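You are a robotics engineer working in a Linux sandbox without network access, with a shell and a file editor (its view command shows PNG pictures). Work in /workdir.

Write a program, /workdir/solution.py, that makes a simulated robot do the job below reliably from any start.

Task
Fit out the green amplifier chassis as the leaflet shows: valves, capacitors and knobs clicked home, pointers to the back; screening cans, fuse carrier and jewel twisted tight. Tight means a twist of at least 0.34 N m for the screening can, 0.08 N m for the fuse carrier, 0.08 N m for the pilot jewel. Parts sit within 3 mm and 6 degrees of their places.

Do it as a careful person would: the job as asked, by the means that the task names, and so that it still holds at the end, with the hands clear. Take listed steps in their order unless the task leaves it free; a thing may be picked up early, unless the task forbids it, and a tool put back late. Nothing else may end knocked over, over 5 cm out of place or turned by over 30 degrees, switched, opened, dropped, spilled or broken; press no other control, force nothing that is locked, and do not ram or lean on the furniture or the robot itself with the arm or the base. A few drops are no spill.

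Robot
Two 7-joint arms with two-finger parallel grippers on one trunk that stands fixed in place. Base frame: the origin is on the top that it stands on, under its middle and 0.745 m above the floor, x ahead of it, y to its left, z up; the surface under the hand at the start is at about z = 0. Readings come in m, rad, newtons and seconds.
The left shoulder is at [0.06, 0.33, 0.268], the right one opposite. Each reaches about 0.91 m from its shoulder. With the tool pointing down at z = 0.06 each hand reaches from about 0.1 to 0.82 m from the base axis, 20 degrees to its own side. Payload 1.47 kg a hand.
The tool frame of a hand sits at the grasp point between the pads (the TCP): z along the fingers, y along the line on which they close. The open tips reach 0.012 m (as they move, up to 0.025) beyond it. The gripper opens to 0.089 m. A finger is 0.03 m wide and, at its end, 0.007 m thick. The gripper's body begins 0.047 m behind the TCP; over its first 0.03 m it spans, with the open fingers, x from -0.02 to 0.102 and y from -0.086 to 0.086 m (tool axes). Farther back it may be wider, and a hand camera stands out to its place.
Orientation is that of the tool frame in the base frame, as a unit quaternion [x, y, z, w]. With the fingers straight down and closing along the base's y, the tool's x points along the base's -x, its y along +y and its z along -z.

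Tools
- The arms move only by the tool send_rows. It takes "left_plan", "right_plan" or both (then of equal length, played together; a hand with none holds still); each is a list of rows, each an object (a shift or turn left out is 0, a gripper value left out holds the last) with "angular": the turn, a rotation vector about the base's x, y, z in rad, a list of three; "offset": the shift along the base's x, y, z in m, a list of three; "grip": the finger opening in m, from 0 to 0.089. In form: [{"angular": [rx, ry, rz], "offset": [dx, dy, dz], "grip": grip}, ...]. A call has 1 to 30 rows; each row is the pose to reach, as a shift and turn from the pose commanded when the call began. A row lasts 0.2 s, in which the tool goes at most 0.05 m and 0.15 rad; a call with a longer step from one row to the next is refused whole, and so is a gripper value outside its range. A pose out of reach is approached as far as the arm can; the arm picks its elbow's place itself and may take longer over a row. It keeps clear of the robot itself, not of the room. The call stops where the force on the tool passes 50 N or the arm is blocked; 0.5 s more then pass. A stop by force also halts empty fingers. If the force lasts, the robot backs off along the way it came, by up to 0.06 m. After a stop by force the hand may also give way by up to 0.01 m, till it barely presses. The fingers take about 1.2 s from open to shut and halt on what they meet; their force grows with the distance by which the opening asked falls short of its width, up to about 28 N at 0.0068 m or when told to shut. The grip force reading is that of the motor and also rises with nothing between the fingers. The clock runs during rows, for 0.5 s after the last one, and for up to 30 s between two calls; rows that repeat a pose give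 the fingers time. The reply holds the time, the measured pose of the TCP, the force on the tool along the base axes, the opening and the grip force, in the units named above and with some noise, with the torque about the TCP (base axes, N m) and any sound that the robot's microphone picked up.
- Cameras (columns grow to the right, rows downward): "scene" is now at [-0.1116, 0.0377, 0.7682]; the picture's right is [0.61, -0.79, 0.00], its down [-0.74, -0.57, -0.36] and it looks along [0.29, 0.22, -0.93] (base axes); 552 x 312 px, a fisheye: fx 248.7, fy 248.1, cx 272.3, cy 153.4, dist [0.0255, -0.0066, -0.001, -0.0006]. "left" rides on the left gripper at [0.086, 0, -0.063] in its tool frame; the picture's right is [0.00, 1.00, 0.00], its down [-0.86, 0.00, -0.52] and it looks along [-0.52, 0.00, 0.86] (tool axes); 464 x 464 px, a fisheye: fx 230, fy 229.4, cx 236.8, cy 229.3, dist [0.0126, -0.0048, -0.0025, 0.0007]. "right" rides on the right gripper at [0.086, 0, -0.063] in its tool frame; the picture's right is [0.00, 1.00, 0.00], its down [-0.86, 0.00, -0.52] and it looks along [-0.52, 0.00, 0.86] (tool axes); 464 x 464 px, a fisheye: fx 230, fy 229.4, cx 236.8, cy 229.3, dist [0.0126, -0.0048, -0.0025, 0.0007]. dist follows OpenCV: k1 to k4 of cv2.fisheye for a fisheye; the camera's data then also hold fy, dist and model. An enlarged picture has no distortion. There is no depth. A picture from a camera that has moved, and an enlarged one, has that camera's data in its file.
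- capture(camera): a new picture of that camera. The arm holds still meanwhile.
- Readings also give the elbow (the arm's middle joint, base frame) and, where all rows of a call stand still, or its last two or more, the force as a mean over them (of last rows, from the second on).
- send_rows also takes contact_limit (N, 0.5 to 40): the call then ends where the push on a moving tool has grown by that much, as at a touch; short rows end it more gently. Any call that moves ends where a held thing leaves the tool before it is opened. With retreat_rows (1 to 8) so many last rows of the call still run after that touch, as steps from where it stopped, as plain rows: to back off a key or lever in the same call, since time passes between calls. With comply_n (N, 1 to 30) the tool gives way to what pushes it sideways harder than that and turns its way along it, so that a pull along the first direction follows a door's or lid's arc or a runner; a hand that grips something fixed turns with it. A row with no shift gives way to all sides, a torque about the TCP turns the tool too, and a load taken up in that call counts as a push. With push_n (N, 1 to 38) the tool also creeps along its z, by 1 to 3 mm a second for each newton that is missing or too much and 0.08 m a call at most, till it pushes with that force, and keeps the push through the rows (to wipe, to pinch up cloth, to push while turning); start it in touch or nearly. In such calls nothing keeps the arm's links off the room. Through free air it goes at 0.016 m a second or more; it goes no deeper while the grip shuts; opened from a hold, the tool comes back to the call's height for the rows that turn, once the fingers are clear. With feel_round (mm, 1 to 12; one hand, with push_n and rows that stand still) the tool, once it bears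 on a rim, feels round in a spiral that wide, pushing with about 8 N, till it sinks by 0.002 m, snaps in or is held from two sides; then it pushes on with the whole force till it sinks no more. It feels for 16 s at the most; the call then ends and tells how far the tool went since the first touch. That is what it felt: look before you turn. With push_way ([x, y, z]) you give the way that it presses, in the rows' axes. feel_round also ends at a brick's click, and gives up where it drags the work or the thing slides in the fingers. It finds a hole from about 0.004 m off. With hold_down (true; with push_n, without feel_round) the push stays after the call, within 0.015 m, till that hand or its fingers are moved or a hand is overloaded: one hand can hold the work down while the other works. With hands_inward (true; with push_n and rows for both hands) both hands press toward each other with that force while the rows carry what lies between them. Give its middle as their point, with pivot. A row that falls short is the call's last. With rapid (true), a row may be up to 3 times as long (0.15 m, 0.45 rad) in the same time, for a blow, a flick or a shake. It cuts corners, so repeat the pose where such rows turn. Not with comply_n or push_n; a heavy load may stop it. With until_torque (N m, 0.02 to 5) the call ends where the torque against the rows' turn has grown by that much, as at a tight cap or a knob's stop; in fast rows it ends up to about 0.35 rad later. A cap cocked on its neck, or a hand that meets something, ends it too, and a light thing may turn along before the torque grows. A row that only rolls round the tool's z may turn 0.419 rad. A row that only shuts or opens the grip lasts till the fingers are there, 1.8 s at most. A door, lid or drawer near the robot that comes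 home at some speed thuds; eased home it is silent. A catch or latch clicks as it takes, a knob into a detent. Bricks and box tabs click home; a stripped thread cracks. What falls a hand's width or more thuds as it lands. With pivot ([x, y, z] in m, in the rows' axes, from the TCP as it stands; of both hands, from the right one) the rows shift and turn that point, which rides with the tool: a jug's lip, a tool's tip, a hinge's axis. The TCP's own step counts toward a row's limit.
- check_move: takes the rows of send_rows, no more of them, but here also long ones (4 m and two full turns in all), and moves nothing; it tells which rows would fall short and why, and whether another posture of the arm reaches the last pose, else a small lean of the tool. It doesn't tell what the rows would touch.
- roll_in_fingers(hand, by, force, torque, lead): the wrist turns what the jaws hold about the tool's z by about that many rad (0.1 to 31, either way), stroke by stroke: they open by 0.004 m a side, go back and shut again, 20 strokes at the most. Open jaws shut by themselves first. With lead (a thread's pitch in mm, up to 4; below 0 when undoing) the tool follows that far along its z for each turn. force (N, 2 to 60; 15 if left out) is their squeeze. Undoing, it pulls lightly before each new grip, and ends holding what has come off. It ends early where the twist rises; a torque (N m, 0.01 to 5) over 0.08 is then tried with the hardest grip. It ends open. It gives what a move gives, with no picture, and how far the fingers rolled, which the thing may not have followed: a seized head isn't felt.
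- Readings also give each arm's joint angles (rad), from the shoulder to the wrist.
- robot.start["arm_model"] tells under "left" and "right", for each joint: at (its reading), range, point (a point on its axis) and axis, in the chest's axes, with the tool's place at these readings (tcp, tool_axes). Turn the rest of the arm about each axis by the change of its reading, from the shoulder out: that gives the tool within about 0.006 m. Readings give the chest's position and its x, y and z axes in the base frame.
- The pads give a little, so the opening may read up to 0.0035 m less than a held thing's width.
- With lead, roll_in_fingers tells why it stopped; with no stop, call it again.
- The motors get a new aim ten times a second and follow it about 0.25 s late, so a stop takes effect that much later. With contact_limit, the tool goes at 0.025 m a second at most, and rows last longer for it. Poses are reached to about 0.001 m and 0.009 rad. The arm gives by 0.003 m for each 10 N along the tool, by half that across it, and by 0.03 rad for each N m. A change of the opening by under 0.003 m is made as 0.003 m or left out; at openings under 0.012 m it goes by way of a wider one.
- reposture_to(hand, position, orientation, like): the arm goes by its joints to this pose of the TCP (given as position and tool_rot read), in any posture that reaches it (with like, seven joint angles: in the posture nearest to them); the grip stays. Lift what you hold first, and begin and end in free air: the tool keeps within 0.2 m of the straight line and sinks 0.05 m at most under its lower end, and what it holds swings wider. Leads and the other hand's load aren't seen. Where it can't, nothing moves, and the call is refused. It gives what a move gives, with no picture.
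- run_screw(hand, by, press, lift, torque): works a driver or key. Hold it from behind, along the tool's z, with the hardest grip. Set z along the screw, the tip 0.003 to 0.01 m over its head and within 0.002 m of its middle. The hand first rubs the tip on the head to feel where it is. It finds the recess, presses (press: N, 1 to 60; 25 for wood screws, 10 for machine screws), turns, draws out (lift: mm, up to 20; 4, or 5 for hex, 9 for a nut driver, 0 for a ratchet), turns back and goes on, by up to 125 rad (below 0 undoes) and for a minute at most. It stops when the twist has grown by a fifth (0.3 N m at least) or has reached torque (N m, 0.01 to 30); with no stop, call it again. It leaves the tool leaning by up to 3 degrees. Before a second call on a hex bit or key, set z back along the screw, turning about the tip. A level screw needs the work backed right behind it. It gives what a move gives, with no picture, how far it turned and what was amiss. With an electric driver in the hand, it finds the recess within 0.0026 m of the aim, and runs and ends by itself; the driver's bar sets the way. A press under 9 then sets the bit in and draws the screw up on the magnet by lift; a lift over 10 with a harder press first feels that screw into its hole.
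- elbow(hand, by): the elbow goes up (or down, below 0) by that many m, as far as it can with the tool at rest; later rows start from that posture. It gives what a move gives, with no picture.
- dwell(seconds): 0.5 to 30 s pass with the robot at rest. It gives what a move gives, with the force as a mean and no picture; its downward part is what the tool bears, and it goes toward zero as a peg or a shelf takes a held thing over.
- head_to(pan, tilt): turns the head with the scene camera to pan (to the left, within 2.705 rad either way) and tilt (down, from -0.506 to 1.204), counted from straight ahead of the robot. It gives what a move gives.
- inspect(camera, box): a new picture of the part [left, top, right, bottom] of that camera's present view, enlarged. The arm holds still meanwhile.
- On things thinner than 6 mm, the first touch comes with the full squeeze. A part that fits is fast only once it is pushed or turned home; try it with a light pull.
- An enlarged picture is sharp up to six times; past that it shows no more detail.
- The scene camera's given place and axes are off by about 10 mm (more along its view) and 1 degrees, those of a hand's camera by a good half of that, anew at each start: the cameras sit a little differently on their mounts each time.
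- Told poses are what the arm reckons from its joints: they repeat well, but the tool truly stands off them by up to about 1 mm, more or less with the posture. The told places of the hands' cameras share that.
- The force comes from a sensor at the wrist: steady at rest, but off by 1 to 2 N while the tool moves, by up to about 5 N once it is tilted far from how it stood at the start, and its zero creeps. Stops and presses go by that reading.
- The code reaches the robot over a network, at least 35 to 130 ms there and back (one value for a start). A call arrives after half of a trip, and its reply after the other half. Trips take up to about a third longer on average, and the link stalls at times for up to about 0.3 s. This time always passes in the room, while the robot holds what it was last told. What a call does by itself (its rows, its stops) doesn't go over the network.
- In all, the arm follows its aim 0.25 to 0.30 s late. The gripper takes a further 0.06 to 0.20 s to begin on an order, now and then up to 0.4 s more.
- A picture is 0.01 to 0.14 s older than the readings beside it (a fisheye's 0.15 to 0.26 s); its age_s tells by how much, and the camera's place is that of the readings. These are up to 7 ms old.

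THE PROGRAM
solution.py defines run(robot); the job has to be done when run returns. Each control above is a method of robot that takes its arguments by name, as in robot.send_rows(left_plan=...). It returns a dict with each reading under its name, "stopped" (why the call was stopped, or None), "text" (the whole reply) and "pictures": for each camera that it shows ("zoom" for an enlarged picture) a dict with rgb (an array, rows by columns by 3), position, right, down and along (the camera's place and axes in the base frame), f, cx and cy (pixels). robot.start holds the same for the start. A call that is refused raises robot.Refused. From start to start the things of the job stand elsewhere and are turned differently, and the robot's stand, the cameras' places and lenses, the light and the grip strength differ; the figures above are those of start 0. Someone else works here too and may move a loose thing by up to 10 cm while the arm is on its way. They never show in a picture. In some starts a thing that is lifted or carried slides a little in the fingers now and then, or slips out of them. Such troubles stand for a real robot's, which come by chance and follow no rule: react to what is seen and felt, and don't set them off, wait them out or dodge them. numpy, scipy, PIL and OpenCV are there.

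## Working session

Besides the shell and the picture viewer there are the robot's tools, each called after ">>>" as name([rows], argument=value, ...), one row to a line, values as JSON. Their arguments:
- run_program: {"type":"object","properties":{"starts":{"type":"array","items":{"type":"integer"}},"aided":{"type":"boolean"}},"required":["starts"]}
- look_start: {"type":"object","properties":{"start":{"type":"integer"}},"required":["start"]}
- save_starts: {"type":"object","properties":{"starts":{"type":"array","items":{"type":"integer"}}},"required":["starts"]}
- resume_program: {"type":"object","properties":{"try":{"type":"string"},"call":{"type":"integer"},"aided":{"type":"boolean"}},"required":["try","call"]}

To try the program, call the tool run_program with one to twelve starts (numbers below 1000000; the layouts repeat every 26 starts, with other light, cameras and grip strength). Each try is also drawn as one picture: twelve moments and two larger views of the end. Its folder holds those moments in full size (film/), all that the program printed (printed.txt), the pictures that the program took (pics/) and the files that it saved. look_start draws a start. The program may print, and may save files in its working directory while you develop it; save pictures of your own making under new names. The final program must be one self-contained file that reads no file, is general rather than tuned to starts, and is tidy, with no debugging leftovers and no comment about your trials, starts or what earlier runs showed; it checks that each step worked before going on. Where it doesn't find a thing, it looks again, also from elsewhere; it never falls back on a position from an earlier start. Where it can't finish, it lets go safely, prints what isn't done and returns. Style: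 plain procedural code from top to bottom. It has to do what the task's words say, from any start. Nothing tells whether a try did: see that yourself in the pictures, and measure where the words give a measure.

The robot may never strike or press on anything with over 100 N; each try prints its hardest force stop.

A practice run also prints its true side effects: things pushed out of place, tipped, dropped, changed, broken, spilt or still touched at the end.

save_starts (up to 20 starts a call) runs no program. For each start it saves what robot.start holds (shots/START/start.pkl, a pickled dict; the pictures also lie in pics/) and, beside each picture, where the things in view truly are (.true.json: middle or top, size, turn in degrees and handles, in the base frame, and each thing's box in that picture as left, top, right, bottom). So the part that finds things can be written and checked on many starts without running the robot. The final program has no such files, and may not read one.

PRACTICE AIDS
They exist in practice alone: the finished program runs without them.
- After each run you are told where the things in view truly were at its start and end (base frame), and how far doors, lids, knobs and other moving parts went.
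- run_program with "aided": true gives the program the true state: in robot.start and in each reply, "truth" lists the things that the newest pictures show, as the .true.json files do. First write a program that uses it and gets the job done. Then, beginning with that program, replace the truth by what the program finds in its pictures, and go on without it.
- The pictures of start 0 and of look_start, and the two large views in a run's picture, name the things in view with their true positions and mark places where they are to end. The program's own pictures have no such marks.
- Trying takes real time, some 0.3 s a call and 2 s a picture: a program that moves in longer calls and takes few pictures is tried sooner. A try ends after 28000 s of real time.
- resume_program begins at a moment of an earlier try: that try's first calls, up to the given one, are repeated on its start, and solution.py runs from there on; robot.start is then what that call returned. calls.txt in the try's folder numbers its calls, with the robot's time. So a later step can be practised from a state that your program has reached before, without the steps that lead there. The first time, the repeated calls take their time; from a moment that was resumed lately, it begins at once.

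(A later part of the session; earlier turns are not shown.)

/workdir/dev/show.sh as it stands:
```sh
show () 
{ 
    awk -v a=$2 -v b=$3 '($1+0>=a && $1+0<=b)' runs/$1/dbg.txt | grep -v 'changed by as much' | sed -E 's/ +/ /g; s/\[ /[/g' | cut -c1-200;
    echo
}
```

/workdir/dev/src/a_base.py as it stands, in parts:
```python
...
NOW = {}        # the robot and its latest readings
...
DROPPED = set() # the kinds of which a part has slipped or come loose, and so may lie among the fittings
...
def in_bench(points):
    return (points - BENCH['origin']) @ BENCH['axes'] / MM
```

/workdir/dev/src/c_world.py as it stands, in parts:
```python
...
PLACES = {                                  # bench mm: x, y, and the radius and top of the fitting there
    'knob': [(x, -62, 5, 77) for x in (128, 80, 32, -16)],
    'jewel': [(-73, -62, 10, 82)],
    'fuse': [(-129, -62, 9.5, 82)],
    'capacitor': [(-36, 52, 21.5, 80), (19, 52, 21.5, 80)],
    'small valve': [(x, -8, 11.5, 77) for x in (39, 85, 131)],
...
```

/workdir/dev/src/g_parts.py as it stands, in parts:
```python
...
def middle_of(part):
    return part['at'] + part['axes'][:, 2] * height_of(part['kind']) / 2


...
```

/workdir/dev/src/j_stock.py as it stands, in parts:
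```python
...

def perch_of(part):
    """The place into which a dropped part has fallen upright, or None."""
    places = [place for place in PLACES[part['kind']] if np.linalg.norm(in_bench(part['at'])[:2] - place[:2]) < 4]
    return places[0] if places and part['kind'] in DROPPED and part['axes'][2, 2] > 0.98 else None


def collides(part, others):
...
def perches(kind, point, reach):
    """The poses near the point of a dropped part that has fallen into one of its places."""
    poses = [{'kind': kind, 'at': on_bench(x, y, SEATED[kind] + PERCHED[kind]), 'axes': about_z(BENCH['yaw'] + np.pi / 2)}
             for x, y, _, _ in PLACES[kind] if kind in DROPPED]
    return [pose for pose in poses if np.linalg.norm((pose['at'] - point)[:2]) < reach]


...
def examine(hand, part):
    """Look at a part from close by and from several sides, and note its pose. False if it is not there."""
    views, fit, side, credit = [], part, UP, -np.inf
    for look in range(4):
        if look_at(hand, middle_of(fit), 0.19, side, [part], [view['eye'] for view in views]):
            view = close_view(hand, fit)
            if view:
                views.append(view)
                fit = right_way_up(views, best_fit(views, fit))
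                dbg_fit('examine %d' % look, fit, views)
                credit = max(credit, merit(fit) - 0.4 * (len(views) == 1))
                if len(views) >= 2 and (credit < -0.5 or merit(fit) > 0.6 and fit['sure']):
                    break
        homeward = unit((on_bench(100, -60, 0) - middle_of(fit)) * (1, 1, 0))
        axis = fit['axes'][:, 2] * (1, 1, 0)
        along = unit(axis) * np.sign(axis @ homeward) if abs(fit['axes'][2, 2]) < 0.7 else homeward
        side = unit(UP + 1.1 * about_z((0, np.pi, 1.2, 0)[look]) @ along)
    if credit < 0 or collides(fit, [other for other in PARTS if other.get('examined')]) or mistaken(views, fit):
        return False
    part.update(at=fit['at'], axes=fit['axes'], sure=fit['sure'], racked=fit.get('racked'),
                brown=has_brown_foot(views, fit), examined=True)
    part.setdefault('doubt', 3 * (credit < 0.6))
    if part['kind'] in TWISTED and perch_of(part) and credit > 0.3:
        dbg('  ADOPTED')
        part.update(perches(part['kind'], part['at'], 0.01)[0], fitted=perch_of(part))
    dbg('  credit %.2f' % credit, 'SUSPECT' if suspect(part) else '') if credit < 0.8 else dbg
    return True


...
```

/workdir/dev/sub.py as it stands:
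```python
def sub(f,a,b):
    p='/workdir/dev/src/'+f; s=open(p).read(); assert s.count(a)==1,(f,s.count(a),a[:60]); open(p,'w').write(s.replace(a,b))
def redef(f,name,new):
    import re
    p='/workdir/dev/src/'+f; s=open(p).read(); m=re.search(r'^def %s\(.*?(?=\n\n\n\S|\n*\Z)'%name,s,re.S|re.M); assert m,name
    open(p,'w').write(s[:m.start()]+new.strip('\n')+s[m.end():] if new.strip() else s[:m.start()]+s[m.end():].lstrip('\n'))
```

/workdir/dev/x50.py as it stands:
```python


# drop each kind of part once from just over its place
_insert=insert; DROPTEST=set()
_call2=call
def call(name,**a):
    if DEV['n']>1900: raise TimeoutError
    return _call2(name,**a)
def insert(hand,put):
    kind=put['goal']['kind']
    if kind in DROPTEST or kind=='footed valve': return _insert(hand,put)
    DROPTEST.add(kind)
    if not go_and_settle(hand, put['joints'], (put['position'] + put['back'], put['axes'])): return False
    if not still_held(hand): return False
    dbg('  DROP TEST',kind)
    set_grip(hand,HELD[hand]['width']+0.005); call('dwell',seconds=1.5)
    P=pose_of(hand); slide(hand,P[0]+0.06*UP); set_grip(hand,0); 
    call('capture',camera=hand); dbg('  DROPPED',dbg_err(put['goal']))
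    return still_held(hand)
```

```bash
cd /workdir; cat dev/ends.py; ls runs/035_start12; . dev/show.sh; for s in 12 65; do n=$(grep 'STEP footed' runs/035_start$s/dbg.txt | head -1 | awk '{print $1}'); show 035_start$s $n 3000 | grep -E 'STEP|press|in hand|lean' | cut -c1-150; done
```

```text
exec(open('/workdir/dev/load.py').read())
for f in sorted(glob.glob('/workdir/runs/%s*/log.pkl'%sys.argv[1])):
    L=pickle.load(open(f,'rb')); out={}
    v=L[-1]; set_bench(*v['bench'])
    for v in L[-6:]:
        for t in v['truth'] or []:
            x,y,z=in_bench(np.array(t['centre']))
            if abs(x)<160 and abs(y)<85 and 70<z<112: out[(t['name'].split()[-1][:3],round(x/10),round(y/10))]=t['tilt']
    print(f.split('/')[-2],len(out),{k:t for k,t in out.items() if t>1})
calls.txt
dbg.txt
film
film.png
ims.pkl
log.pkl
pics
printed.txt
solution.py
states.pkl
1320 1912.3 STEP footed valve (-16, -8) ref 20 cpu 214
1320 1912.3 fit plan [-289. -175. 23.] cost 0.0 lean 45
1332 1929.1 in hand footed valve SLID was 0.93 slid 0.99 [-1.9 -0. 0.5] r-0 swung 0.99 [-0.9 0.1 0.1] r0 err [-0.4 0.3 -1.1] tilt 0/2
1334 1932.6 press 6 at [-16.7 -8.7 73.8] [0.7, 0.7, 5.6] 
1335 1934.8 press 6 at [-16.7 -8.7 73.8] [0.7, 0.7, 5.5] 
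1336 1937.0 press 14 at [-16.6 -8.7 70.1] [1.6, -0.5, 10.7] 
1337 1939.2 press 26 at [-16.6 -8.7 65. ] [-3.1, 0.6, 25.6] heard: snap
1339 1941.6 STEP footed valve (-71, -8) ref 20 cpu 215
1339 1941.6 fit plan [-113. -124. 28.] cost 0.4 lean 52
1354 1968.5 in hand footed valve SLID was 0.93 slid 0.99 [0.1 -0. 0.1] r-1 swung 0.98 [-0.8 -0.4 -0.8] r-2 err [0. 0.4 0.2] tilt 2/0
1356 1972.3 press 6 at [-71.3 -8.6 72.8] [-2.0, 1.3, 5.5] 
1357 1974.4 press 6 at [-71. -8.6 72.7] [0.1, 0.6, 5.1] 
1358 1976.6 press 14 at [-71.1 -8.5 68.8] [-0.2, 1.4, 12.8] 
1359 1978.8 press 26 at [-70.8 -7.6 64.3] [-2.7, -0.8, 23.8] heard: snap
1361 1981.5 STEP footed valve (-126, -8) ref 21 cpu 216
1361 1981.5 fit plan [-272. 201. 16.] cost 1.1 lean 60
1376 2003.5 in hand footed valve WAS was 0.92 slid 0.94 [0.3 -0.2 0.4] r-1 swung 0.94 [0.5 -0.2 0.1] r-1 err [-0.4 0.1 -0.7] tilt 0/1
1378 2007.1 press 6 at [-126.1 -8.4 73.4] [0.2, 0.8, 5.6] 
1379 2009.3 press 6 at [-126.1 -8.4 73.2] [0.1, 0.4, 5.8] 
1380 2011.5 press 14 at [-126. -8.5 69.5] [-0.1, -0.2, 14.1] 
1381 2013.7 press 26 at [-125.8 -7.2 64. ] [-4.0, -0.4, 25.9] heard: snap
1294 1974.5 STEP footed valve (-16, -8) ref 18 cpu 224
1294 1974.5 fit plan [-179. -255. 16.] cost 0.2 lean 60
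1307 1994.2 in hand footed valve SLID was 0.86 slid 0.97 [1.5 0.2 0.5] r-0 swung 0.97 [0.6 0.2 0.6] r-1 err [0.5 -0.5 0.5] tilt 0/1
1309 1998.0 press 6 at [-15.8 -8.1 73.4] [0.5, 0.4, 3.0] 
1310 2000.3 press 6 at [-15.9 -7.9 73.3] [-0.7, 1.4, 6.1] 
1311 2002.5 press 14 at [-16. -7.8 69.7] [-1.8, 1.3, 14.7] 
1312 2004.8 press 26 at [-15.5 -7.3 65. ] [-4.2, -0.2, 24.6] heard: snap
1314 2007.6 STEP footed valve (-71, -8) ref 18 cpu 225
1314 2007.6 fit plan [-189. -134. 28.] cost 1.0 lean 60
1329 2033.0 in hand footed valve WAS was 0.89 slid 0.90 [-0.7 -0.2 0.9] r-0 swung 0.89 [-0.9 -0.2 1.1] r-1 err [1. 0.2 -0.3] tilt 0/1
1331 2036.9 press 6 at [-70.8 -8.1 72.9] [-0.8, 1.3, 5.2] 
1332 2039.1 press 6 at [-70.9 -8.2 72.8] [0.1, 0.4, 5.5] 
1333 2041.4 press 14 at [-70.9 -8.2 68.9] [-0.8, 1.6, 13.1] 
1334 2043.7 press 26 at [-70.6 -7.1 63.6] [-3.8, 0.5, 24.2] heard: snap
1336 2046.5 STEP footed valve (-126, -8) ref 18 cpu 226
1336 2046.5 fit plan [-369. 92. 28.] cost 0.2 lean 52
1350 2067.5 in hand footed valve SLID was 0.87 slid 0.95 [1.1 0.2 0.3] r1 swung 0.95 [1.5 0.3 -0.2] r1 err [-0.4 -0. 0.6] tilt 1/0
1352 2071.3 press 6 at [-126. -7.7 72.7] [-1.0, 1.0, 5.1] 
1353 2073.6 press 6 at [-125.9 -7.8 72.2] [-1.4, 1.0, 6.6] 
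1354 2075.9 press 14 at [-126.1 -7.7 68.8] [-1.3, 1.6, 12.6] 
1355 2078.2 press 26 at [-125.6 -6.3 63.6] [-3.5, -1.0, 25.0] heard: snap
```

```bash
cd /workdir; python3 - <<'E'
exec(open('/workdir/dev/sub.py').read())
redef('j_stock.py','perch_of','''
def perch_of(part):
    """The place into which a dropped part has fallen upright, or None."""
    places = [place for place in PLACES[part['kind']] if np.linalg.norm(in_bench(middle_of(part))[:2] - place[:2]) < 6]
    return places[0] if places and part['kind'] in DROPPED and part['axes'][2, 2] > 0.98 else None
''')
sub('j_stock.py',"perches(part['kind'], part['at'], 0.01)[0]","perches(part['kind'], middle_of(part), 0.01)[0]")
s=open('dev/x50.py').read().replace("if kind in DROPTEST or kind=='footed valve'","if kind in DROPTEST or kind!='can' or int(NOW['clock']*10)%3").replace('1900','1600')
open('dev/x50.py','w').write(s)
E
dev/build.sh dev/x50.py; rm -rf dev/src_036; cp -r dev/src dev/src_036; df -h /workdir | tail -1
```

```text
/dev/vda        252G   16G   67G  19% /
```

>>> run_program(starts=[52,59,60,65,29,37,50,57,36,42,44,47], aided=true)

```text
start 52: the program ran to its end; ended at 1489 s after 843 calls; force stops 0; side effects: none; picture: runs/036_start52/film.png
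truly, at the start (base frame, m): brown-footed valve middle [0.793, 0.419, 0.027], turned 89.0 degrees; black-footed valve middle [0.525, 0.5, 0.028], turned -37.0 degrees; black-footed valve middle [0.367, 0.5, 0.016], turned 17.0 degrees; small glass valve middle [0.66, 0.361, 0.049], turned -135.0 degrees; screening can middle [0.593, 0.18, 0.021], turned 55.0 degrees; small glass valve middle [0.61, 0.411, 0.049], turned -135.0 degrees; screening can middle [0.24, -0.022, 0.027], turned -35.0 degrees; small glass valve middle [0.561, 0.46, 0.049], turned -135.0 degrees; screening can middle [0.072, 0.001, 0.015], turned 24.0 degrees; tall can capacitor middle [0.77, 0.497, 0.029], turned -149.0 degrees; tall can capacitor middle [0.695, 0.557, 0.029], turned -77.0 degrees; pointer knob middle [0.318, -0.102, 0.009], turned -57.0 degrees; pointer knob middle [0.29, -0.001, 0.023], turned 27.0 degrees; pointer knob middle [0.215, -0.072, 0.023], turned 72.0 degrees; pointer knob middle [0.138, 0.198, 0.009], turned 18.0 degrees; fuse carrier middle [0.225, 0.099, 0.024], turned -41.0 degrees
truly, at the end (base frame, m): brown-footed valve middle [0.539, 0.345, 0.109], turned 126.0 degrees; black-footed valve middle [0.501, 0.306, 0.109], turned 130.0 degrees; black-footed valve middle [0.462, 0.267, 0.109], turned 100.0 degrees; small glass valve middle [0.358, 0.163, 0.098], turned -90.0 degrees; screening can middle [0.423, 0.228, 0.099], turned 176.0 degrees; screening can middle [0.391, 0.195, 0.099], turned 147.0 degrees; screening can middle [0.358, 0.163, 0.099], turned -88.0 degrees; tall can capacitor middle [0.479, 0.199, 0.098], turned 42.0 degrees; tall can capacitor middle [0.518, 0.238, 0.098], turned 165.0 degrees; pointer knob middle [0.392, 0.269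, 0.076], turned -135.0 degrees; pointer knob middle [0.324, 0.201, 0.076], turned -135.0 degrees; pointer knob middle [0.358, 0.235, 0.076], turned -135.0 degrees; pointer knob middle [0.425, 0.303, 0.076], turned -135.0 degrees; fuse carrier middle [0.504, 0.385, 0.081], turned 117.0 degrees; pilot jewel middle [0.464, 0.345, 0.078], turned 160.0 degrees
The can slipped out of the fingers.
All parts are fitted.

start 59: the program ran to its end; ended at 2263 s after 1600 calls; force stops 0; side effects: none; picture: runs/036_start59/film.png
truly, at the start (base frame, m): brown-footed valve middle [0.738, 0.469, 0.028], turned -165.0 degrees; black-footed valve middle [0.414, 0.456, 0.024], turned 93.0 degrees; black-footed valve middle [0.609, 0.508, 0.06], turned -135.0 degrees; small glass valve middle [0.66, 0.361, 0.049], turned -135.0 degrees; screening can middle [0.603, 0.181, 0.017], turned -73.0 degrees; small glass valve middle [0.61, 0.411, 0.049], turned -135.0 degrees; screening can middle [0.065, -0.05, 0.015], turned -161.0 degrees; small glass valve middle [0.561, 0.46, 0.049], turned -135.0 degrees; screening can middle [0.057, 0.125, 0.015], turned 159.0 degrees; tall can capacitor middle [0.798, 0.401, 0.026], turned -62.0 degrees; tall can capacitor middle [0.726, 0.596, 0.017], turned 85.0 degrees; pointer knob middle [0.331, -0.03, 0.023], turned -146.0 degrees; pointer knob middle [0.268, -0.083, 0.023], turned -5.0 degrees; pointer knob middle [0.178, 0.023, 0.023], turned -35.0 degrees; pointer knob middle [0.302, 0.358, 0.011], turned -109.0 degrees; fuse carrier middle [0.143, 0.135, 0.024], turned 92.0 degrees
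truly, at the end (base frame, m): brown-footed valve middle [0.539, 0.345, 0.109], turned 115.0 degrees; black-footed valve middle [0.501, 0.306, 0.109], turned 70.0 degrees; black-footed valve middle [0.462, 0.267, 0.109], turned -135.0 degrees; small glass valve middle [0.358, 0.163, 0.098], turned -75.0 degrees; screening can middle [0.423, 0.228, 0.099], turned 102.0 degrees; screening can middle [0.358, 0.163, 0.099], turned -60.0 degrees; screening can middle [0.39, 0.195, 0.099], turned -151.0 degrees; tall can capacitor middle [0.478, 0.199, 0.098], turned -97.0 degrees; tall can capacitor middle [0.518, 0.238, 0.098], turned 85.0 degrees; pointer knob middle [0.323, 0.201, 0.076], turned -135.0 degrees; pointer knob middle [0.357, 0.235, 0.076], turned -135.0 degrees; pointer knob middle [0.425, 0.303, 0.076], turned -135.0 degrees; pointer knob middle [0.391, 0.269, 0.076], turned -135.0 degrees; fuse carrier middle [0.503, 0.385, 0.081], turned 140.0 degrees; pilot jewel middle [0.464, 0.345, 0.078], turned 72.0 degrees
The can slipped out of the fingers.
All parts are fitted.

start 60: the program ran to its end; ended at 1302 s after 765 calls; force stops 0; side effects: none; picture: runs/036_start60/film.png
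truly, at the start (base frame, m): brown-footed valve middle [0.741, 0.455, 0.028], turned 50.0 degrees; black-footed valve middle [0.5, 0.552, 0.022], turned 84.0 degrees; black-footed valve middle [0.372, 0.481, 0.016], turned -17.0 degrees; small glass valve middle [0.66, 0.361, 0.049], turned -135.0 degrees; screening can middle [0.424, -0.008, 0.015], turned -27.0 degrees; small glass valve middle [0.61, 0.411, 0.049], turned -135.0 degrees; screening can middle [0.296, 0.097, 0.047], turned -135.0 degrees; small glass valve middle [0.561, 0.46, 0.049], turned -135.0 degrees; screening can middle [0.153, 0.233, 0.015], turned 139.0 degrees; tall can capacitor middle [0.676, 0.516, 0.03], turned -129.0 degrees; tall can capacitor middle [0.872, 0.594, 0.018], turned 67.0 degrees; pointer knob middle [0.327, 0.049, 0.023], turned 40.0 degrees; pointer knob middle [0.322, -0.004, 0.023], turned -131.0 degrees; pointer knob middle [0.181, 0.026, 0.023], turned -39.0 degrees; pointer knob middle [0.124, 0.177, 0.011], turned 108.0 degrees; fuse carrier middle [0.105, 0.09, 0.024], turned 73.0 degrees
truly, at the end (base frame, m): brown-footed valve middle [0.54, 0.344, 0.109], turned 103.0 degrees; black-footed valve middle [0.5, 0.305, 0.109], turned 96.0 degrees; black-footed valve middle [0.462, 0.267, 0.109], turned -147.0 degrees; screening can middle [0.39, 0.195, 0.099], turned -151.0 degrees; screening can middle [0.423, 0.228, 0.099], turned -153.0 degrees; screening can middle [0.358, 0.163, 0.099], turned 150.0 degrees; tall can capacitor middle [0.478, 0.199, 0.098], turned -80.0 degrees; tall can capacitor middle [0.518, 0.238, 0.098], turned -6.0 degrees; pointer knob middle [0.357, 0.235, 0.076], turned -135.0 degrees; pointer knob middle [0.323, 0.201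, 0.076], turned -135.0 degrees; pointer knob middle [0.425, 0.303, 0.076], turned -135.0 degrees; pointer knob middle [0.391, 0.269, 0.076], turned -135.0 degrees; fuse carrier middle [0.503, 0.385, 0.081], turned 147.0 degrees; pilot jewel middle [0.464, 0.345, 0.078], turned 152.0 degrees
The can slipped out of the fingers.
All parts are fitted.

start 65: the program ran to its end; ended at 1253 s after 757 calls; force stops 0; side effects: none; picture: runs/036_start65/film.png
truly, at the start (base frame, m): brown-footed valve middle [0.782, 0.446, 0.028], turned 101.0 degrees; black-footed valve middle [0.402, 0.556, 0.016], turned 80.0 degrees; black-footed valve middle [0.495, 0.478, 0.028], turned 163.0 degrees; small glass valve middle [0.66, 0.361, 0.049], turned -135.0 degrees; screening can middle [0.359, 0.03, 0.027], turned -78.0 degrees; small glass valve middle [0.61, 0.411, 0.049], turned -135.0 degrees; screening can middle [0.281, 0.017, 0.027], turned -170.0 degrees; small glass valve middle [0.561, 0.46, 0.049], turned -135.0 degrees; screening can middle [0.094, 0.172, 0.015], turned -40.0 degrees; tall can capacitor middle [0.713, 0.341, 0.029], turned 141.0 degrees; tall can capacitor middle [0.72, 0.537, 0.029], turned -173.0 degrees; pointer knob middle [0.183, -0.04, 0.023], turned 103.0 degrees; pointer knob middle [0.376, -0.047, 0.009], turned -36.0 degrees; pointer knob middle [0.277, -0.054, 0.023], turned -106.0 degrees; pointer knob middle [0.212, 0.287, 0.011], turned 26.0 degrees; fuse carrier middle [0.11, 0.125, 0.024], turned -112.0 degrees
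truly, at the end (base frame, m): brown-footed valve middle [0.54, 0.345, 0.109], turned 133.0 degrees; black-footed valve middle [0.462, 0.267, 0.109], turned 81.0 degrees; black-footed valve middle [0.501, 0.306, 0.109], turned 107.0 degrees; screening can middle [0.358, 0.163, 0.099], turned 163.0 degrees; small glass valve middle [0.358, 0.163, 0.098], turned -136.0 degrees; screening can middle [0.39, 0.195, 0.099], turned 108.0 degrees; screening can middle [0.423, 0.228, 0.099], turned 140.0 degrees; tall can capacitor middle [0.479, 0.199, 0.098], turned 164.0 degrees; tall can capacitor middle [0.518, 0.238, 0.098], turned 165.0 degrees; pointer knob middle [0.324, 0.201, 0.076], turned -135.0 degrees; pointer knob middle [0.425, 0.303, 0.076], turned -135.0 degrees; pointer knob middle [0.358, 0.235, 0.076], turned -135.0 degrees; pointer knob middle [0.391, 0.269, 0.076], turned -135.0 degrees; fuse carrier middle [0.504, 0.385, 0.081], turned 105.0 degrees; pilot jewel middle [0.464, 0.345, 0.078], turned 68.0 degrees
The can slipped out of the fingers.
All parts are fitted.

start 29: the program ran to its end; ended at 1904 s after 1476 calls; force stops 0; side effects: none; picture: runs/036_start29/film.png
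truly, at the start (base frame, m): brown-footed valve middle [0.872, 0.532, 0.016], turned -142.0 degrees; black-footed valve middle [0.658, 0.459, 0.06], turned -135.0 degrees; black-footed valve middle [0.462, 0.51, 0.023], turned 97.0 degrees; small glass valve middle [0.66, 0.361, 0.049], turned -135.0 degrees; screening can middle [0.531, 0.109, 0.015], turned -76.0 degrees; small glass valve middle [0.61, 0.411, 0.049], turned -135.0 degrees; screening can middle [0.33, -0.03, 0.027], turned -69.0 degrees; small glass valve middle [0.561, 0.46, 0.049], turned -135.0 degrees; screening can middle [0.209, 0.327, 0.015], turned -21.0 degrees; tall can capacitor middle [0.818, 0.236, 0.018], turned -63.0 degrees; tall can capacitor middle [0.717, 0.587, 0.025], turned 58.0 degrees; pointer knob middle [0.214, -0.091, 0.011], turned 30.0 degrees; pointer knob middle [0.275, -0.071, 0.023], turned -135.0 degrees; pointer knob middle [0.225, 0.079, 0.023], turned -127.0 degrees; pointer knob middle [0.099, 0.178, 0.011], turned 14.0 degrees; fuse carrier middle [0.252, 0.47, 0.012], turned -72.0 degrees
truly, at the end (base frame, m): brown-footed valve middle [0.54, 0.345, 0.109], turned 86.0 degrees; black-footed valve middle [0.461, 0.267, 0.109], turned -135.0 degrees; black-footed valve middle [0.501, 0.306, 0.109], turned 160.0 degrees; screening can middle [0.423, 0.228, 0.099], turned -62.0 degrees; screening can middle [0.358, 0.163, 0.099], turned 60.0 degrees; screening can middle [0.39, 0.195, 0.099], turned -123.0 degrees; tall can capacitor middle [-0.198, -0.166, 0.018], turned -127.0 degrees; tall can capacitor middle [0.518, 0.238, 0.098], turned -84.0 degrees; pointer knob middle [0.425, 0.303, 0.076], turned -135.0 degrees; pointer knob middle [0.323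, 0.201, 0.076], turned -135.0 degrees; pointer knob middle [0.357, 0.235, 0.076], turned -135.0 degrees; pointer knob middle [0.391, 0.269, 0.076], turned -135.0 degrees; fuse carrier middle [0.503, 0.385, 0.081], turned -168.0 degrees; pilot jewel middle [0.464, 0.345, 0.078], turned -57.0 degrees
The capacitor slipped out of the fingers.
Not done: a capacitor

start 37: the program ran to its end; ended at 1658 s after 1126 calls; force stops 1, the hardest at 50 N; side effects: none; picture: runs/036_start37/film.png
truly, at the start (base frame, m): brown-footed valve middle [0.827, 0.438, 0.025], turned -79.0 degrees; black-footed valve middle [0.429, 0.395, 0.028], turned 101.0 degrees; black-footed valve middle [0.533, 0.586, 0.022], turned 86.0 degrees; small glass valve middle [0.66, 0.361, 0.049], turned -135.0 degrees; screening can middle [0.486, 0.055, 0.015], turned -68.0 degrees; small glass valve middle [0.61, 0.411, 0.049], turned -135.0 degrees; screening can middle [0.178, -0.078, 0.014], turned -128.0 degrees; small glass valve middle [0.561, 0.46, 0.049], turned -135.0 degrees; screening can middle [0.215, 0.164, 0.027], turned -73.0 degrees; tall can capacitor middle [0.771, 0.292, 0.017], turned 74.0 degrees; tall can capacitor middle [0.736, 0.488, 0.03], turned -33.0 degrees; pointer knob middle [0.304, 0.04, 0.023], turned 81.0 degrees; pointer knob middle [0.226, 0.098, 0.023], turned 70.0 degrees; pointer knob middle [0.229, -0.104, 0.011], turned 28.0 degrees; pointer knob middle [0.238, 0.291, 0.011], turned 58.0 degrees; fuse carrier middle [0.14, 0.091, 0.024], turned 48.0 degrees
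truly, at the end (base frame, m): brown-footed valve middle [0.54, 0.345, 0.109], turned 85.0 degrees; black-footed valve middle [0.501, 0.306, 0.109], turned 117.0 degrees; black-footed valve middle [0.462, 0.267, 0.109], turned 102.0 degrees; screening can middle [0.423, 0.228, 0.099], turned 148.0 degrees; screening can middle [0.358, 0.163, 0.099], turned 153.0 degrees; small glass valve middle [0.358, 0.163, 0.098], turned -105.0 degrees; screening can middle [0.39, 0.195, 0.099], turned 171.0 degrees; tall can capacitor middle [0.479, 0.199, 0.098], turned -116.0 degrees; tall can capacitor middle [0.518, 0.238, 0.098], turned -94.0 degrees; pointer knob middle [0.391, 0.269, 0.076], turned -135.0 degrees; pointer knob middle [0.324, 0.201, 0.076], turned -135.0 degrees; pointer knob middle [0.425, 0.303, 0.076], turned -135.0 degrees; pointer knob middle [0.357, 0.235, 0.076], turned -135.0 degrees; fuse carrier middle [0.503, 0.385, 0.081], turned -166.0 degrees; pilot jewel middle [0.464, 0.345, 0.078], turned 75.0 degrees
All parts are fitted.

start 50: the program ran to its end; ended at 1356 s after 795 calls; force stops 0; side effects: none; picture: runs/036_start50/film.png
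truly, at the start (base frame, m): brown-footed valve middle [0.672, 0.531, 0.028], turned -109.0 degrees; black-footed valve middle [0.456, 0.545, 0.016], turned 163.0 degrees; black-footed valve middle [0.412, 0.402, 0.028], turned 117.0 degrees; small glass valve middle [0.66, 0.361, 0.049], turned -135.0 degrees; screening can middle [0.422, -0.048, 0.015], turned 105.0 degrees; small glass valve middle [0.61, 0.411, 0.049], turned -135.0 degrees; screening can middle [0.234, -0.081, 0.026], turned -164.0 degrees; small glass valve middle [0.561, 0.46, 0.049], turned -135.0 degrees; screening can middle [0.193, 0.276, 0.015], turned -25.0 degrees; tall can capacitor middle [0.906, 0.413, 0.018], turned 167.0 degrees; tall can capacitor middle [0.75, 0.311, 0.017], turned -45.0 degrees; pointer knob middle [0.284, -0.038, 0.023], turned -44.0 degrees; pointer knob middle [0.203, 0.03, 0.023], turned -165.0 degrees; pointer knob middle [0.181, -0.034, 0.023], turned 46.0 degrees; pointer knob middle [0.257, 0.228, 0.023], turned 145.0 degrees; fuse carrier middle [0.024, 0.205, 0.012], turned 130.0 degrees
truly, at the end (base frame, m): brown-footed valve middle [0.54, 0.344, 0.109], turned 140.0 degrees; black-footed valve middle [0.462, 0.267, 0.109], turned -58.0 degrees; black-footed valve middle [0.501, 0.306, 0.11], turned 102.0 degrees; screening can middle [0.358, 0.162, 0.099], turned -11.0 degrees; screening can middle [0.423, 0.227, 0.099], turned 153.0 degrees; screening can middle [0.39, 0.195, 0.099], turned -92.0 degrees; tall can capacitor middle [0.518, 0.238, 0.098], turned 153.0 degrees; tall can capacitor middle [0.479, 0.199, 0.098], turned 93.0 degrees; pointer knob middle [0.324, 0.201, 0.076], turned -135.0 degrees; pointer knob middle [0.358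, 0.235, 0.076], turned -135.0 degrees; pointer knob middle [0.391, 0.269, 0.076], turned -135.0 degrees; pointer knob middle [0.425, 0.303, 0.076], turned -135.0 degrees; fuse carrier middle [0.503, 0.385, 0.081], turned 21.0 degrees; pilot jewel middle [0.464, 0.345, 0.078], turned -163.0 degrees
The can slipped out of the fingers.
The footed valve slipped out of the fingers.
All parts are fitted.

start 57: the program ran to its end; ended at 1361 s after 804 calls; force stops 0; side effects: none; picture: runs/036_start57/film.png
truly, at the start (base frame, m): brown-footed valve middle [0.739, 0.463, 0.028], turned 44.0 degrees; black-footed valve middle [0.393, 0.393, 0.028], turned 14.0 degrees; black-footed valve middle [0.442, 0.453, 0.027], turned 107.0 degrees; small glass valve middle [0.66, 0.361, 0.049], turned -135.0 degrees; screening can middle [0.545, 0.117, 0.014], turned 87.0 degrees; small glass valve middle [0.61, 0.411, 0.049], turned -135.0 degrees; screening can middle [0.339, 0.082, 0.027], turned -16.0 degrees; small glass valve middle [0.561, 0.46, 0.049], turned -135.0 degrees; screening can middle [0.256, 0.212, 0.027], turned -68.0 degrees; tall can capacitor middle [0.84, 0.456, 0.018], turned -71.0 degrees; tall can capacitor middle [0.719, 0.542, 0.029], turned 69.0 degrees; pointer knob middle [0.236, 0.045, 0.023], turned -143.0 degrees; pointer knob middle [0.196, -0.043, 0.023], turned -81.0 degrees; pointer knob middle [0.142, -0.019, 0.011], turned -130.0 degrees; pointer knob middle [0.066, 0.116, 0.009], turned 100.0 degrees; fuse carrier middle [0.242, 0.311, 0.012], turned -134.0 degrees
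truly, at the end (base frame, m): brown-footed valve middle [0.54, 0.345, 0.109], turned 107.0 degrees; black-footed valve middle [0.501, 0.306, 0.109], turned 53.0 degrees; black-footed valve middle [0.462, 0.267, 0.109], turned 134.0 degrees; screening can middle [0.423, 0.228, 0.099], turned 105.0 degrees; screening can middle [0.39, 0.195, 0.099], turned 124.0 degrees; screening can middle [0.358, 0.163, 0.099], turned 106.0 degrees; tall can capacitor middle [0.479, 0.199, 0.098], turned -71.0 degrees; tall can capacitor middle [0.518, 0.238, 0.098], turned -82.0 degrees; pointer knob middle [0.357, 0.235, 0.076], turned -135.0 degrees; pointer knob middle [0.323, 0.201, 0.076], turned -135.0 degrees; pointer knob middle [0.391, 0.269, 0.076], turned -135.0 degrees; pointer knob middle [0.425, 0.303, 0.076], turned -135.0 degrees; fuse carrier middle [0.504, 0.385, 0.081], turned -144.0 degrees; pilot jewel middle [0.464, 0.345, 0.078], turned -14.0 degrees
The footed valve slipped out of the fingers.
The footed valve slipped out of the fingers.
All parts are fitted.

start 36: the program ran to its end; ended at 1296 s after 753 calls; force stops 0; side effects: none; picture: runs/036_start36/film.png
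truly, at the start (base frame, m): brown-footed valve middle [0.844, 0.254, 0.016], turned -43.0 degrees; black-footed valve middle [0.658, 0.459, 0.06], turned -135.0 degrees; black-footed valve middle [0.504, 0.644, 0.016], turned -101.0 degrees; small glass valve middle [0.66, 0.361, 0.049], turned -135.0 degrees; screening can middle [0.563, 0.152, 0.021], turned -85.0 degrees; small glass valve middle [0.61, 0.411, 0.049], turned -135.0 degrees; screening can middle [0.423, -0.023, 0.015], turned -8.0 degrees; small glass valve middle [0.561, 0.46, 0.049], turned -135.0 degrees; screening can middle [0.106, 0.182, 0.015], turned 6.0 degrees; tall can capacitor middle [0.766, 0.454, 0.03], turned -176.0 degrees; tall can capacitor middle [0.683, 0.54, 0.047], turned -135.0 degrees; pointer knob middle [0.316, 0.088, 0.023], turned -134.0 degrees; pointer knob middle [0.224, -0.04, 0.023], turned 53.0 degrees; pointer knob middle [0.165, -0.049, 0.009], turned 165.0 degrees; pointer knob middle [0.327, 0.32, 0.023], turned 88.0 degrees; fuse carrier middle [0.126, 0.059, 0.024], turned -32.0 degrees
truly, at the end (base frame, m): brown-footed valve middle [0.54, 0.345, 0.109], turned -73.0 degrees; black-footed valve middle [0.462, 0.267, 0.109], turned -135.0 degrees; black-footed valve middle [0.501, 0.306, 0.109], turned 102.0 degrees; screening can middle [0.423, 0.228, 0.099], turned -52.0 degrees; small glass valve middle [0.358, 0.163, 0.098], turned -135.0 degrees; screening can middle [0.358, 0.163, 0.099], turned -47.0 degrees; screening can middle [0.391, 0.195, 0.099], turned 129.0 degrees; tall can capacitor middle [0.479, 0.199, 0.098], turned -97.0 degrees; tall can capacitor middle [0.518, 0.238, 0.098], turned -60.0 degrees; pointer knob middle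 [0.324, 0.201, 0.076], turned -135.0 degrees; pointer knob middle [0.358, 0.235, 0.076], turned -135.0 degrees; pointer knob middle [0.425, 0.303, 0.076], turned -135.0 degrees; pointer knob middle [0.392, 0.269, 0.076], turned -136.0 degrees; fuse carrier middle [0.504, 0.385, 0.081], turned 81.0 degrees; pilot jewel middle [0.464, 0.345, 0.078], turned 116.0 degrees
The can slipped out of the fingers.
All parts are fitted.

start 42: the program ran to its end; ended at 1318 s after 790 calls; force stops 0; side effects: none; picture: runs/036_start42/film.png
truly, at the start (base frame, m): brown-footed valve middle [0.762, 0.289, 0.016], turned 111.0 degrees; black-footed valve middle [0.455, 0.63, 0.016], turned 84.0 degrees; black-footed valve middle [0.579, 0.582, 0.027], turned 11.0 degrees; small glass valve middle [0.66, 0.361, 0.049], turned -135.0 degrees; screening can middle [0.554, 0.153, 0.015], turned -132.0 degrees; small glass valve middle [0.61, 0.411, 0.049], turned -135.0 degrees; screening can middle [0.291, 0.125, 0.027], turned 79.0 degrees; small glass valve middle [0.561, 0.46, 0.049], turned -135.0 degrees; screening can middle [0.141, 0.023, 0.027], turned 37.0 degrees; tall can capacitor middle [0.805, 0.402, 0.025], turned -82.0 degrees; tall can capacitor middle [0.731, 0.536, 0.029], turned -162.0 degrees; pointer knob middle [0.273, -0.004, 0.023], turned -137.0 degrees; pointer knob middle [0.303, 0.059, 0.023], turned -161.0 degrees; pointer knob middle [0.266, -0.064, 0.023], turned -167.0 degrees; pointer knob middle [0.18, 0.255, 0.009], turned 80.0 degrees; fuse carrier middle [0.283, 0.247, 0.024], turned -49.0 degrees
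truly, at the end (base frame, m): brown-footed valve middle [0.54, 0.345, 0.109], turned -131.0 degrees; black-footed valve middle [0.501, 0.306, 0.109], turned -75.0 degrees; black-footed valve middle [0.462, 0.267, 0.109], turned 92.0 degrees; small glass valve middle [0.358, 0.163, 0.098], turned -90.0 degrees; screening can middle [0.423, 0.228, 0.099], turned -22.0 degrees; screening can middle [0.39, 0.195, 0.099], turned 135.0 degrees; screening can middle [0.358, 0.163, 0.099], turned 158.0 degrees; tall can capacitor middle [0.518, 0.238, 0.098], turned -106.0 degrees; tall can capacitor middle [0.479, 0.199, 0.098], turned -109.0 degrees; pointer knob middle [0.358, 0.235, 0.076], turned -136.0 degrees; pointer knob middle [0.324, 0.201, 0.076], turned -136.0 degrees; pointer knob middle [0.392, 0.269, 0.076], turned -135.0 degrees; pointer knob middle [0.425, 0.303, 0.076], turned -135.0 degrees; fuse carrier middle [0.504, 0.385, 0.081], turned -162.0 degrees; pilot jewel middle [0.464, 0.345, 0.078], turned 133.0 degrees
The can slipped out of the fingers.
All parts are fitted.

start 44: the program ran to its end; ended at 1447 s after 925 calls; force stops 0; side effects: none; picture: runs/036_start44/film.png
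truly, at the start (base frame, m): brown-footed valve middle [0.828, 0.395, 0.016], turned -61.0 degrees; black-footed valve middle [0.582, 0.555, 0.028], turned -42.0 degrees; black-footed valve middle [0.344, 0.405, 0.016], turned -64.0 degrees; small glass valve middle [0.66, 0.361, 0.049], turned -135.0 degrees; screening can middle [0.593, 0.175, 0.014], turned -54.0 degrees; small glass valve middle [0.61, 0.411, 0.049], turned -135.0 degrees; screening can middle [0.203, -0.091, 0.022], turned 173.0 degrees; small glass valve middle [0.561, 0.46, 0.049], turned -135.0 degrees; screening can middle [0.304, 0.266, 0.027], turned -87.0 degrees; tall can capacitor middle [0.731, 0.459, 0.03], turned -142.0 degrees; tall can capacitor middle [0.706, 0.545, 0.029], turned -173.0 degrees; pointer knob middle [0.263, 0.108, 0.023], turned -131.0 degrees; pointer knob middle [0.308, 0.03, 0.023], turned 72.0 degrees; pointer knob middle [0.308, -0.047, 0.023], turned 16.0 degrees; pointer knob middle [0.256, 0.175, 0.023], turned 145.0 degrees; fuse carrier middle [0.162, 0.226, 0.012], turned 41.0 degrees
truly, at the end (base frame, m): brown-footed valve middle [0.54, 0.345, 0.109], turned -154.0 degrees; black-footed valve middle [0.501, 0.305, 0.109], turned 116.0 degrees; black-footed valve middle [0.462, 0.267, 0.109], turned 121.0 degrees; small glass valve middle [0.391, 0.195, 0.098], turned -90.0 degrees; screening can middle [0.423, 0.228, 0.099], turned 142.0 degrees; small glass valve middle [0.423, 0.228, 0.098], turned -119.0 degrees; screening can middle [0.358, 0.163, 0.099], turned 168.0 degrees; small glass valve middle [0.358, 0.163, 0.098], turned 120.0 degrees; screening can middle [0.391, 0.195, 0.099], turned -174.0 degrees; tall can capacitor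 middle [0.479, 0.199, 0.098], turned -84.0 degrees; tall can capacitor middle [0.518, 0.238, 0.098], turned -95.0 degrees; pointer knob middle [0.358, 0.235, 0.076], turned -135.0 degrees; pointer knob middle [0.324, 0.201, 0.076], turned -135.0 degrees; pointer knob middle [0.392, 0.269, 0.076], turned -135.0 degrees; pointer knob middle [0.425, 0.303, 0.076], turned -135.0 degrees; fuse carrier middle [0.504, 0.385, 0.081], turned -174.0 degrees
The can slipped out of the fingers.
All parts are fitted.

start 47: the program ran to its end; ended at 1261 s after 783 calls; force stops 0; side effects: none; picture: runs/036_start47/film.png
truly, at the start (base frame, m): brown-footed valve middle [0.708, 0.409, 0.06], turned -135.0 degrees; black-footed valve middle [0.484, 0.467, 0.028], turned 174.0 degrees; black-footed valve middle [0.557, 0.568, 0.027], turned -81.0 degrees; small glass valve middle [0.66, 0.361, 0.049], turned -135.0 degrees; screening can middle [0.451, 0.04, 0.021], turned 3.0 degrees; small glass valve middle [0.61, 0.411, 0.049], turned -135.0 degrees; screening can middle [0.213, -0.104, 0.021], turned 120.0 degrees; small glass valve middle [0.561, 0.46, 0.049], turned -135.0 degrees; screening can middle [0.243, 0.236, 0.026], turned -114.0 degrees; tall can capacitor middle [0.814, 0.623, 0.018], turned -113.0 degrees; tall can capacitor middle [0.788, 0.462, 0.029], turned 171.0 degrees; pointer knob middle [0.292, -0.069, 0.023], turned 29.0 degrees; pointer knob middle [0.22, 0.082, 0.023], turned -7.0 degrees; pointer knob middle [0.335, -0.033, 0.023], turned 149.0 degrees; pointer knob middle [0.118, 0.101, 0.023], turned 121.0 degrees; fuse carrier middle [0.166, 0.248, 0.016], turned 146.0 degrees
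truly, at the end (base frame, m): brown-footed valve middle [0.539, 0.344, 0.109], turned -165.0 degrees; black-footed valve middle [0.501, 0.305, 0.109], turned 100.0 degrees; black-footed valve middle [0.462, 0.267, 0.109], turned 77.0 degrees; small glass valve middle [0.423, 0.228, 0.098], turned 135.0 degrees; screening can middle [0.423, 0.228, 0.099], turned -46.0 degrees; small glass valve middle [0.39, 0.195, 0.098], turned -60.0 degrees; screening can middle [0.39, 0.195, 0.099], turned 27.0 degrees; small glass valve middle [0.358, 0.163, 0.098], turned -75.0 degrees; screening can middle [0.358, 0.163, 0.099], turned 108.0 degrees; tall can capacitor middle [0.518, 0.238, 0.098], turned -95.0 degrees; tall can capacitor middle [0.479, 0.199, 0.098], turned 0.0 degrees; pointer knob middle [0.358, 0.235, 0.076], turned -135.0 degrees; pointer knob middle [0.392, 0.269, 0.076], turned -135.0 degrees; pointer knob middle [0.324, 0.201, 0.076], turned -135.0 degrees; pointer knob middle [0.425, 0.303, 0.076], turned -135.0 degrees; fuse carrier middle [0.504, 0.385, 0.081], turned -83.0 degrees
The can slipped out of the fingers.
All parts are fitted.
```

```bash
cd /workdir; ls dev/src; wc -l dev/src/*.py; ls runs | tail -15
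```

```text
a_base.py
b_arm.py
c_world.py
d_motion.py
e_camera.py
f_bench.py
g_parts.py
h_vision.py
i_plan.py
j_stock.py
k_work.py
l_twist.py
m_main.py
z_dev.py
    72 dev/src/a_base.py
   101 dev/src/b_arm.py
   122 dev/src/c_world.py
   233 dev/src/d_motion.py
   109 dev/src/e_camera.py
   161 dev/src/f_bench.py
   107 dev/src/g_parts.py
   293 dev/src/h_vision.py
   276 dev/src/i_plan.py
   229 dev/src/j_stock.py
   276 dev/src/k_work.py
    81 dev/src/l_twist.py
   165 dev/src/m_main.py
    74 dev/src/z_dev.py
  2299 total
035_start19
035_start60
035_start65
036_start29
036_start36
036_start37
036_start42
036_start44
036_start47
036_start50
036_start52
036_start57
036_start59
036_start60
036_start65
```

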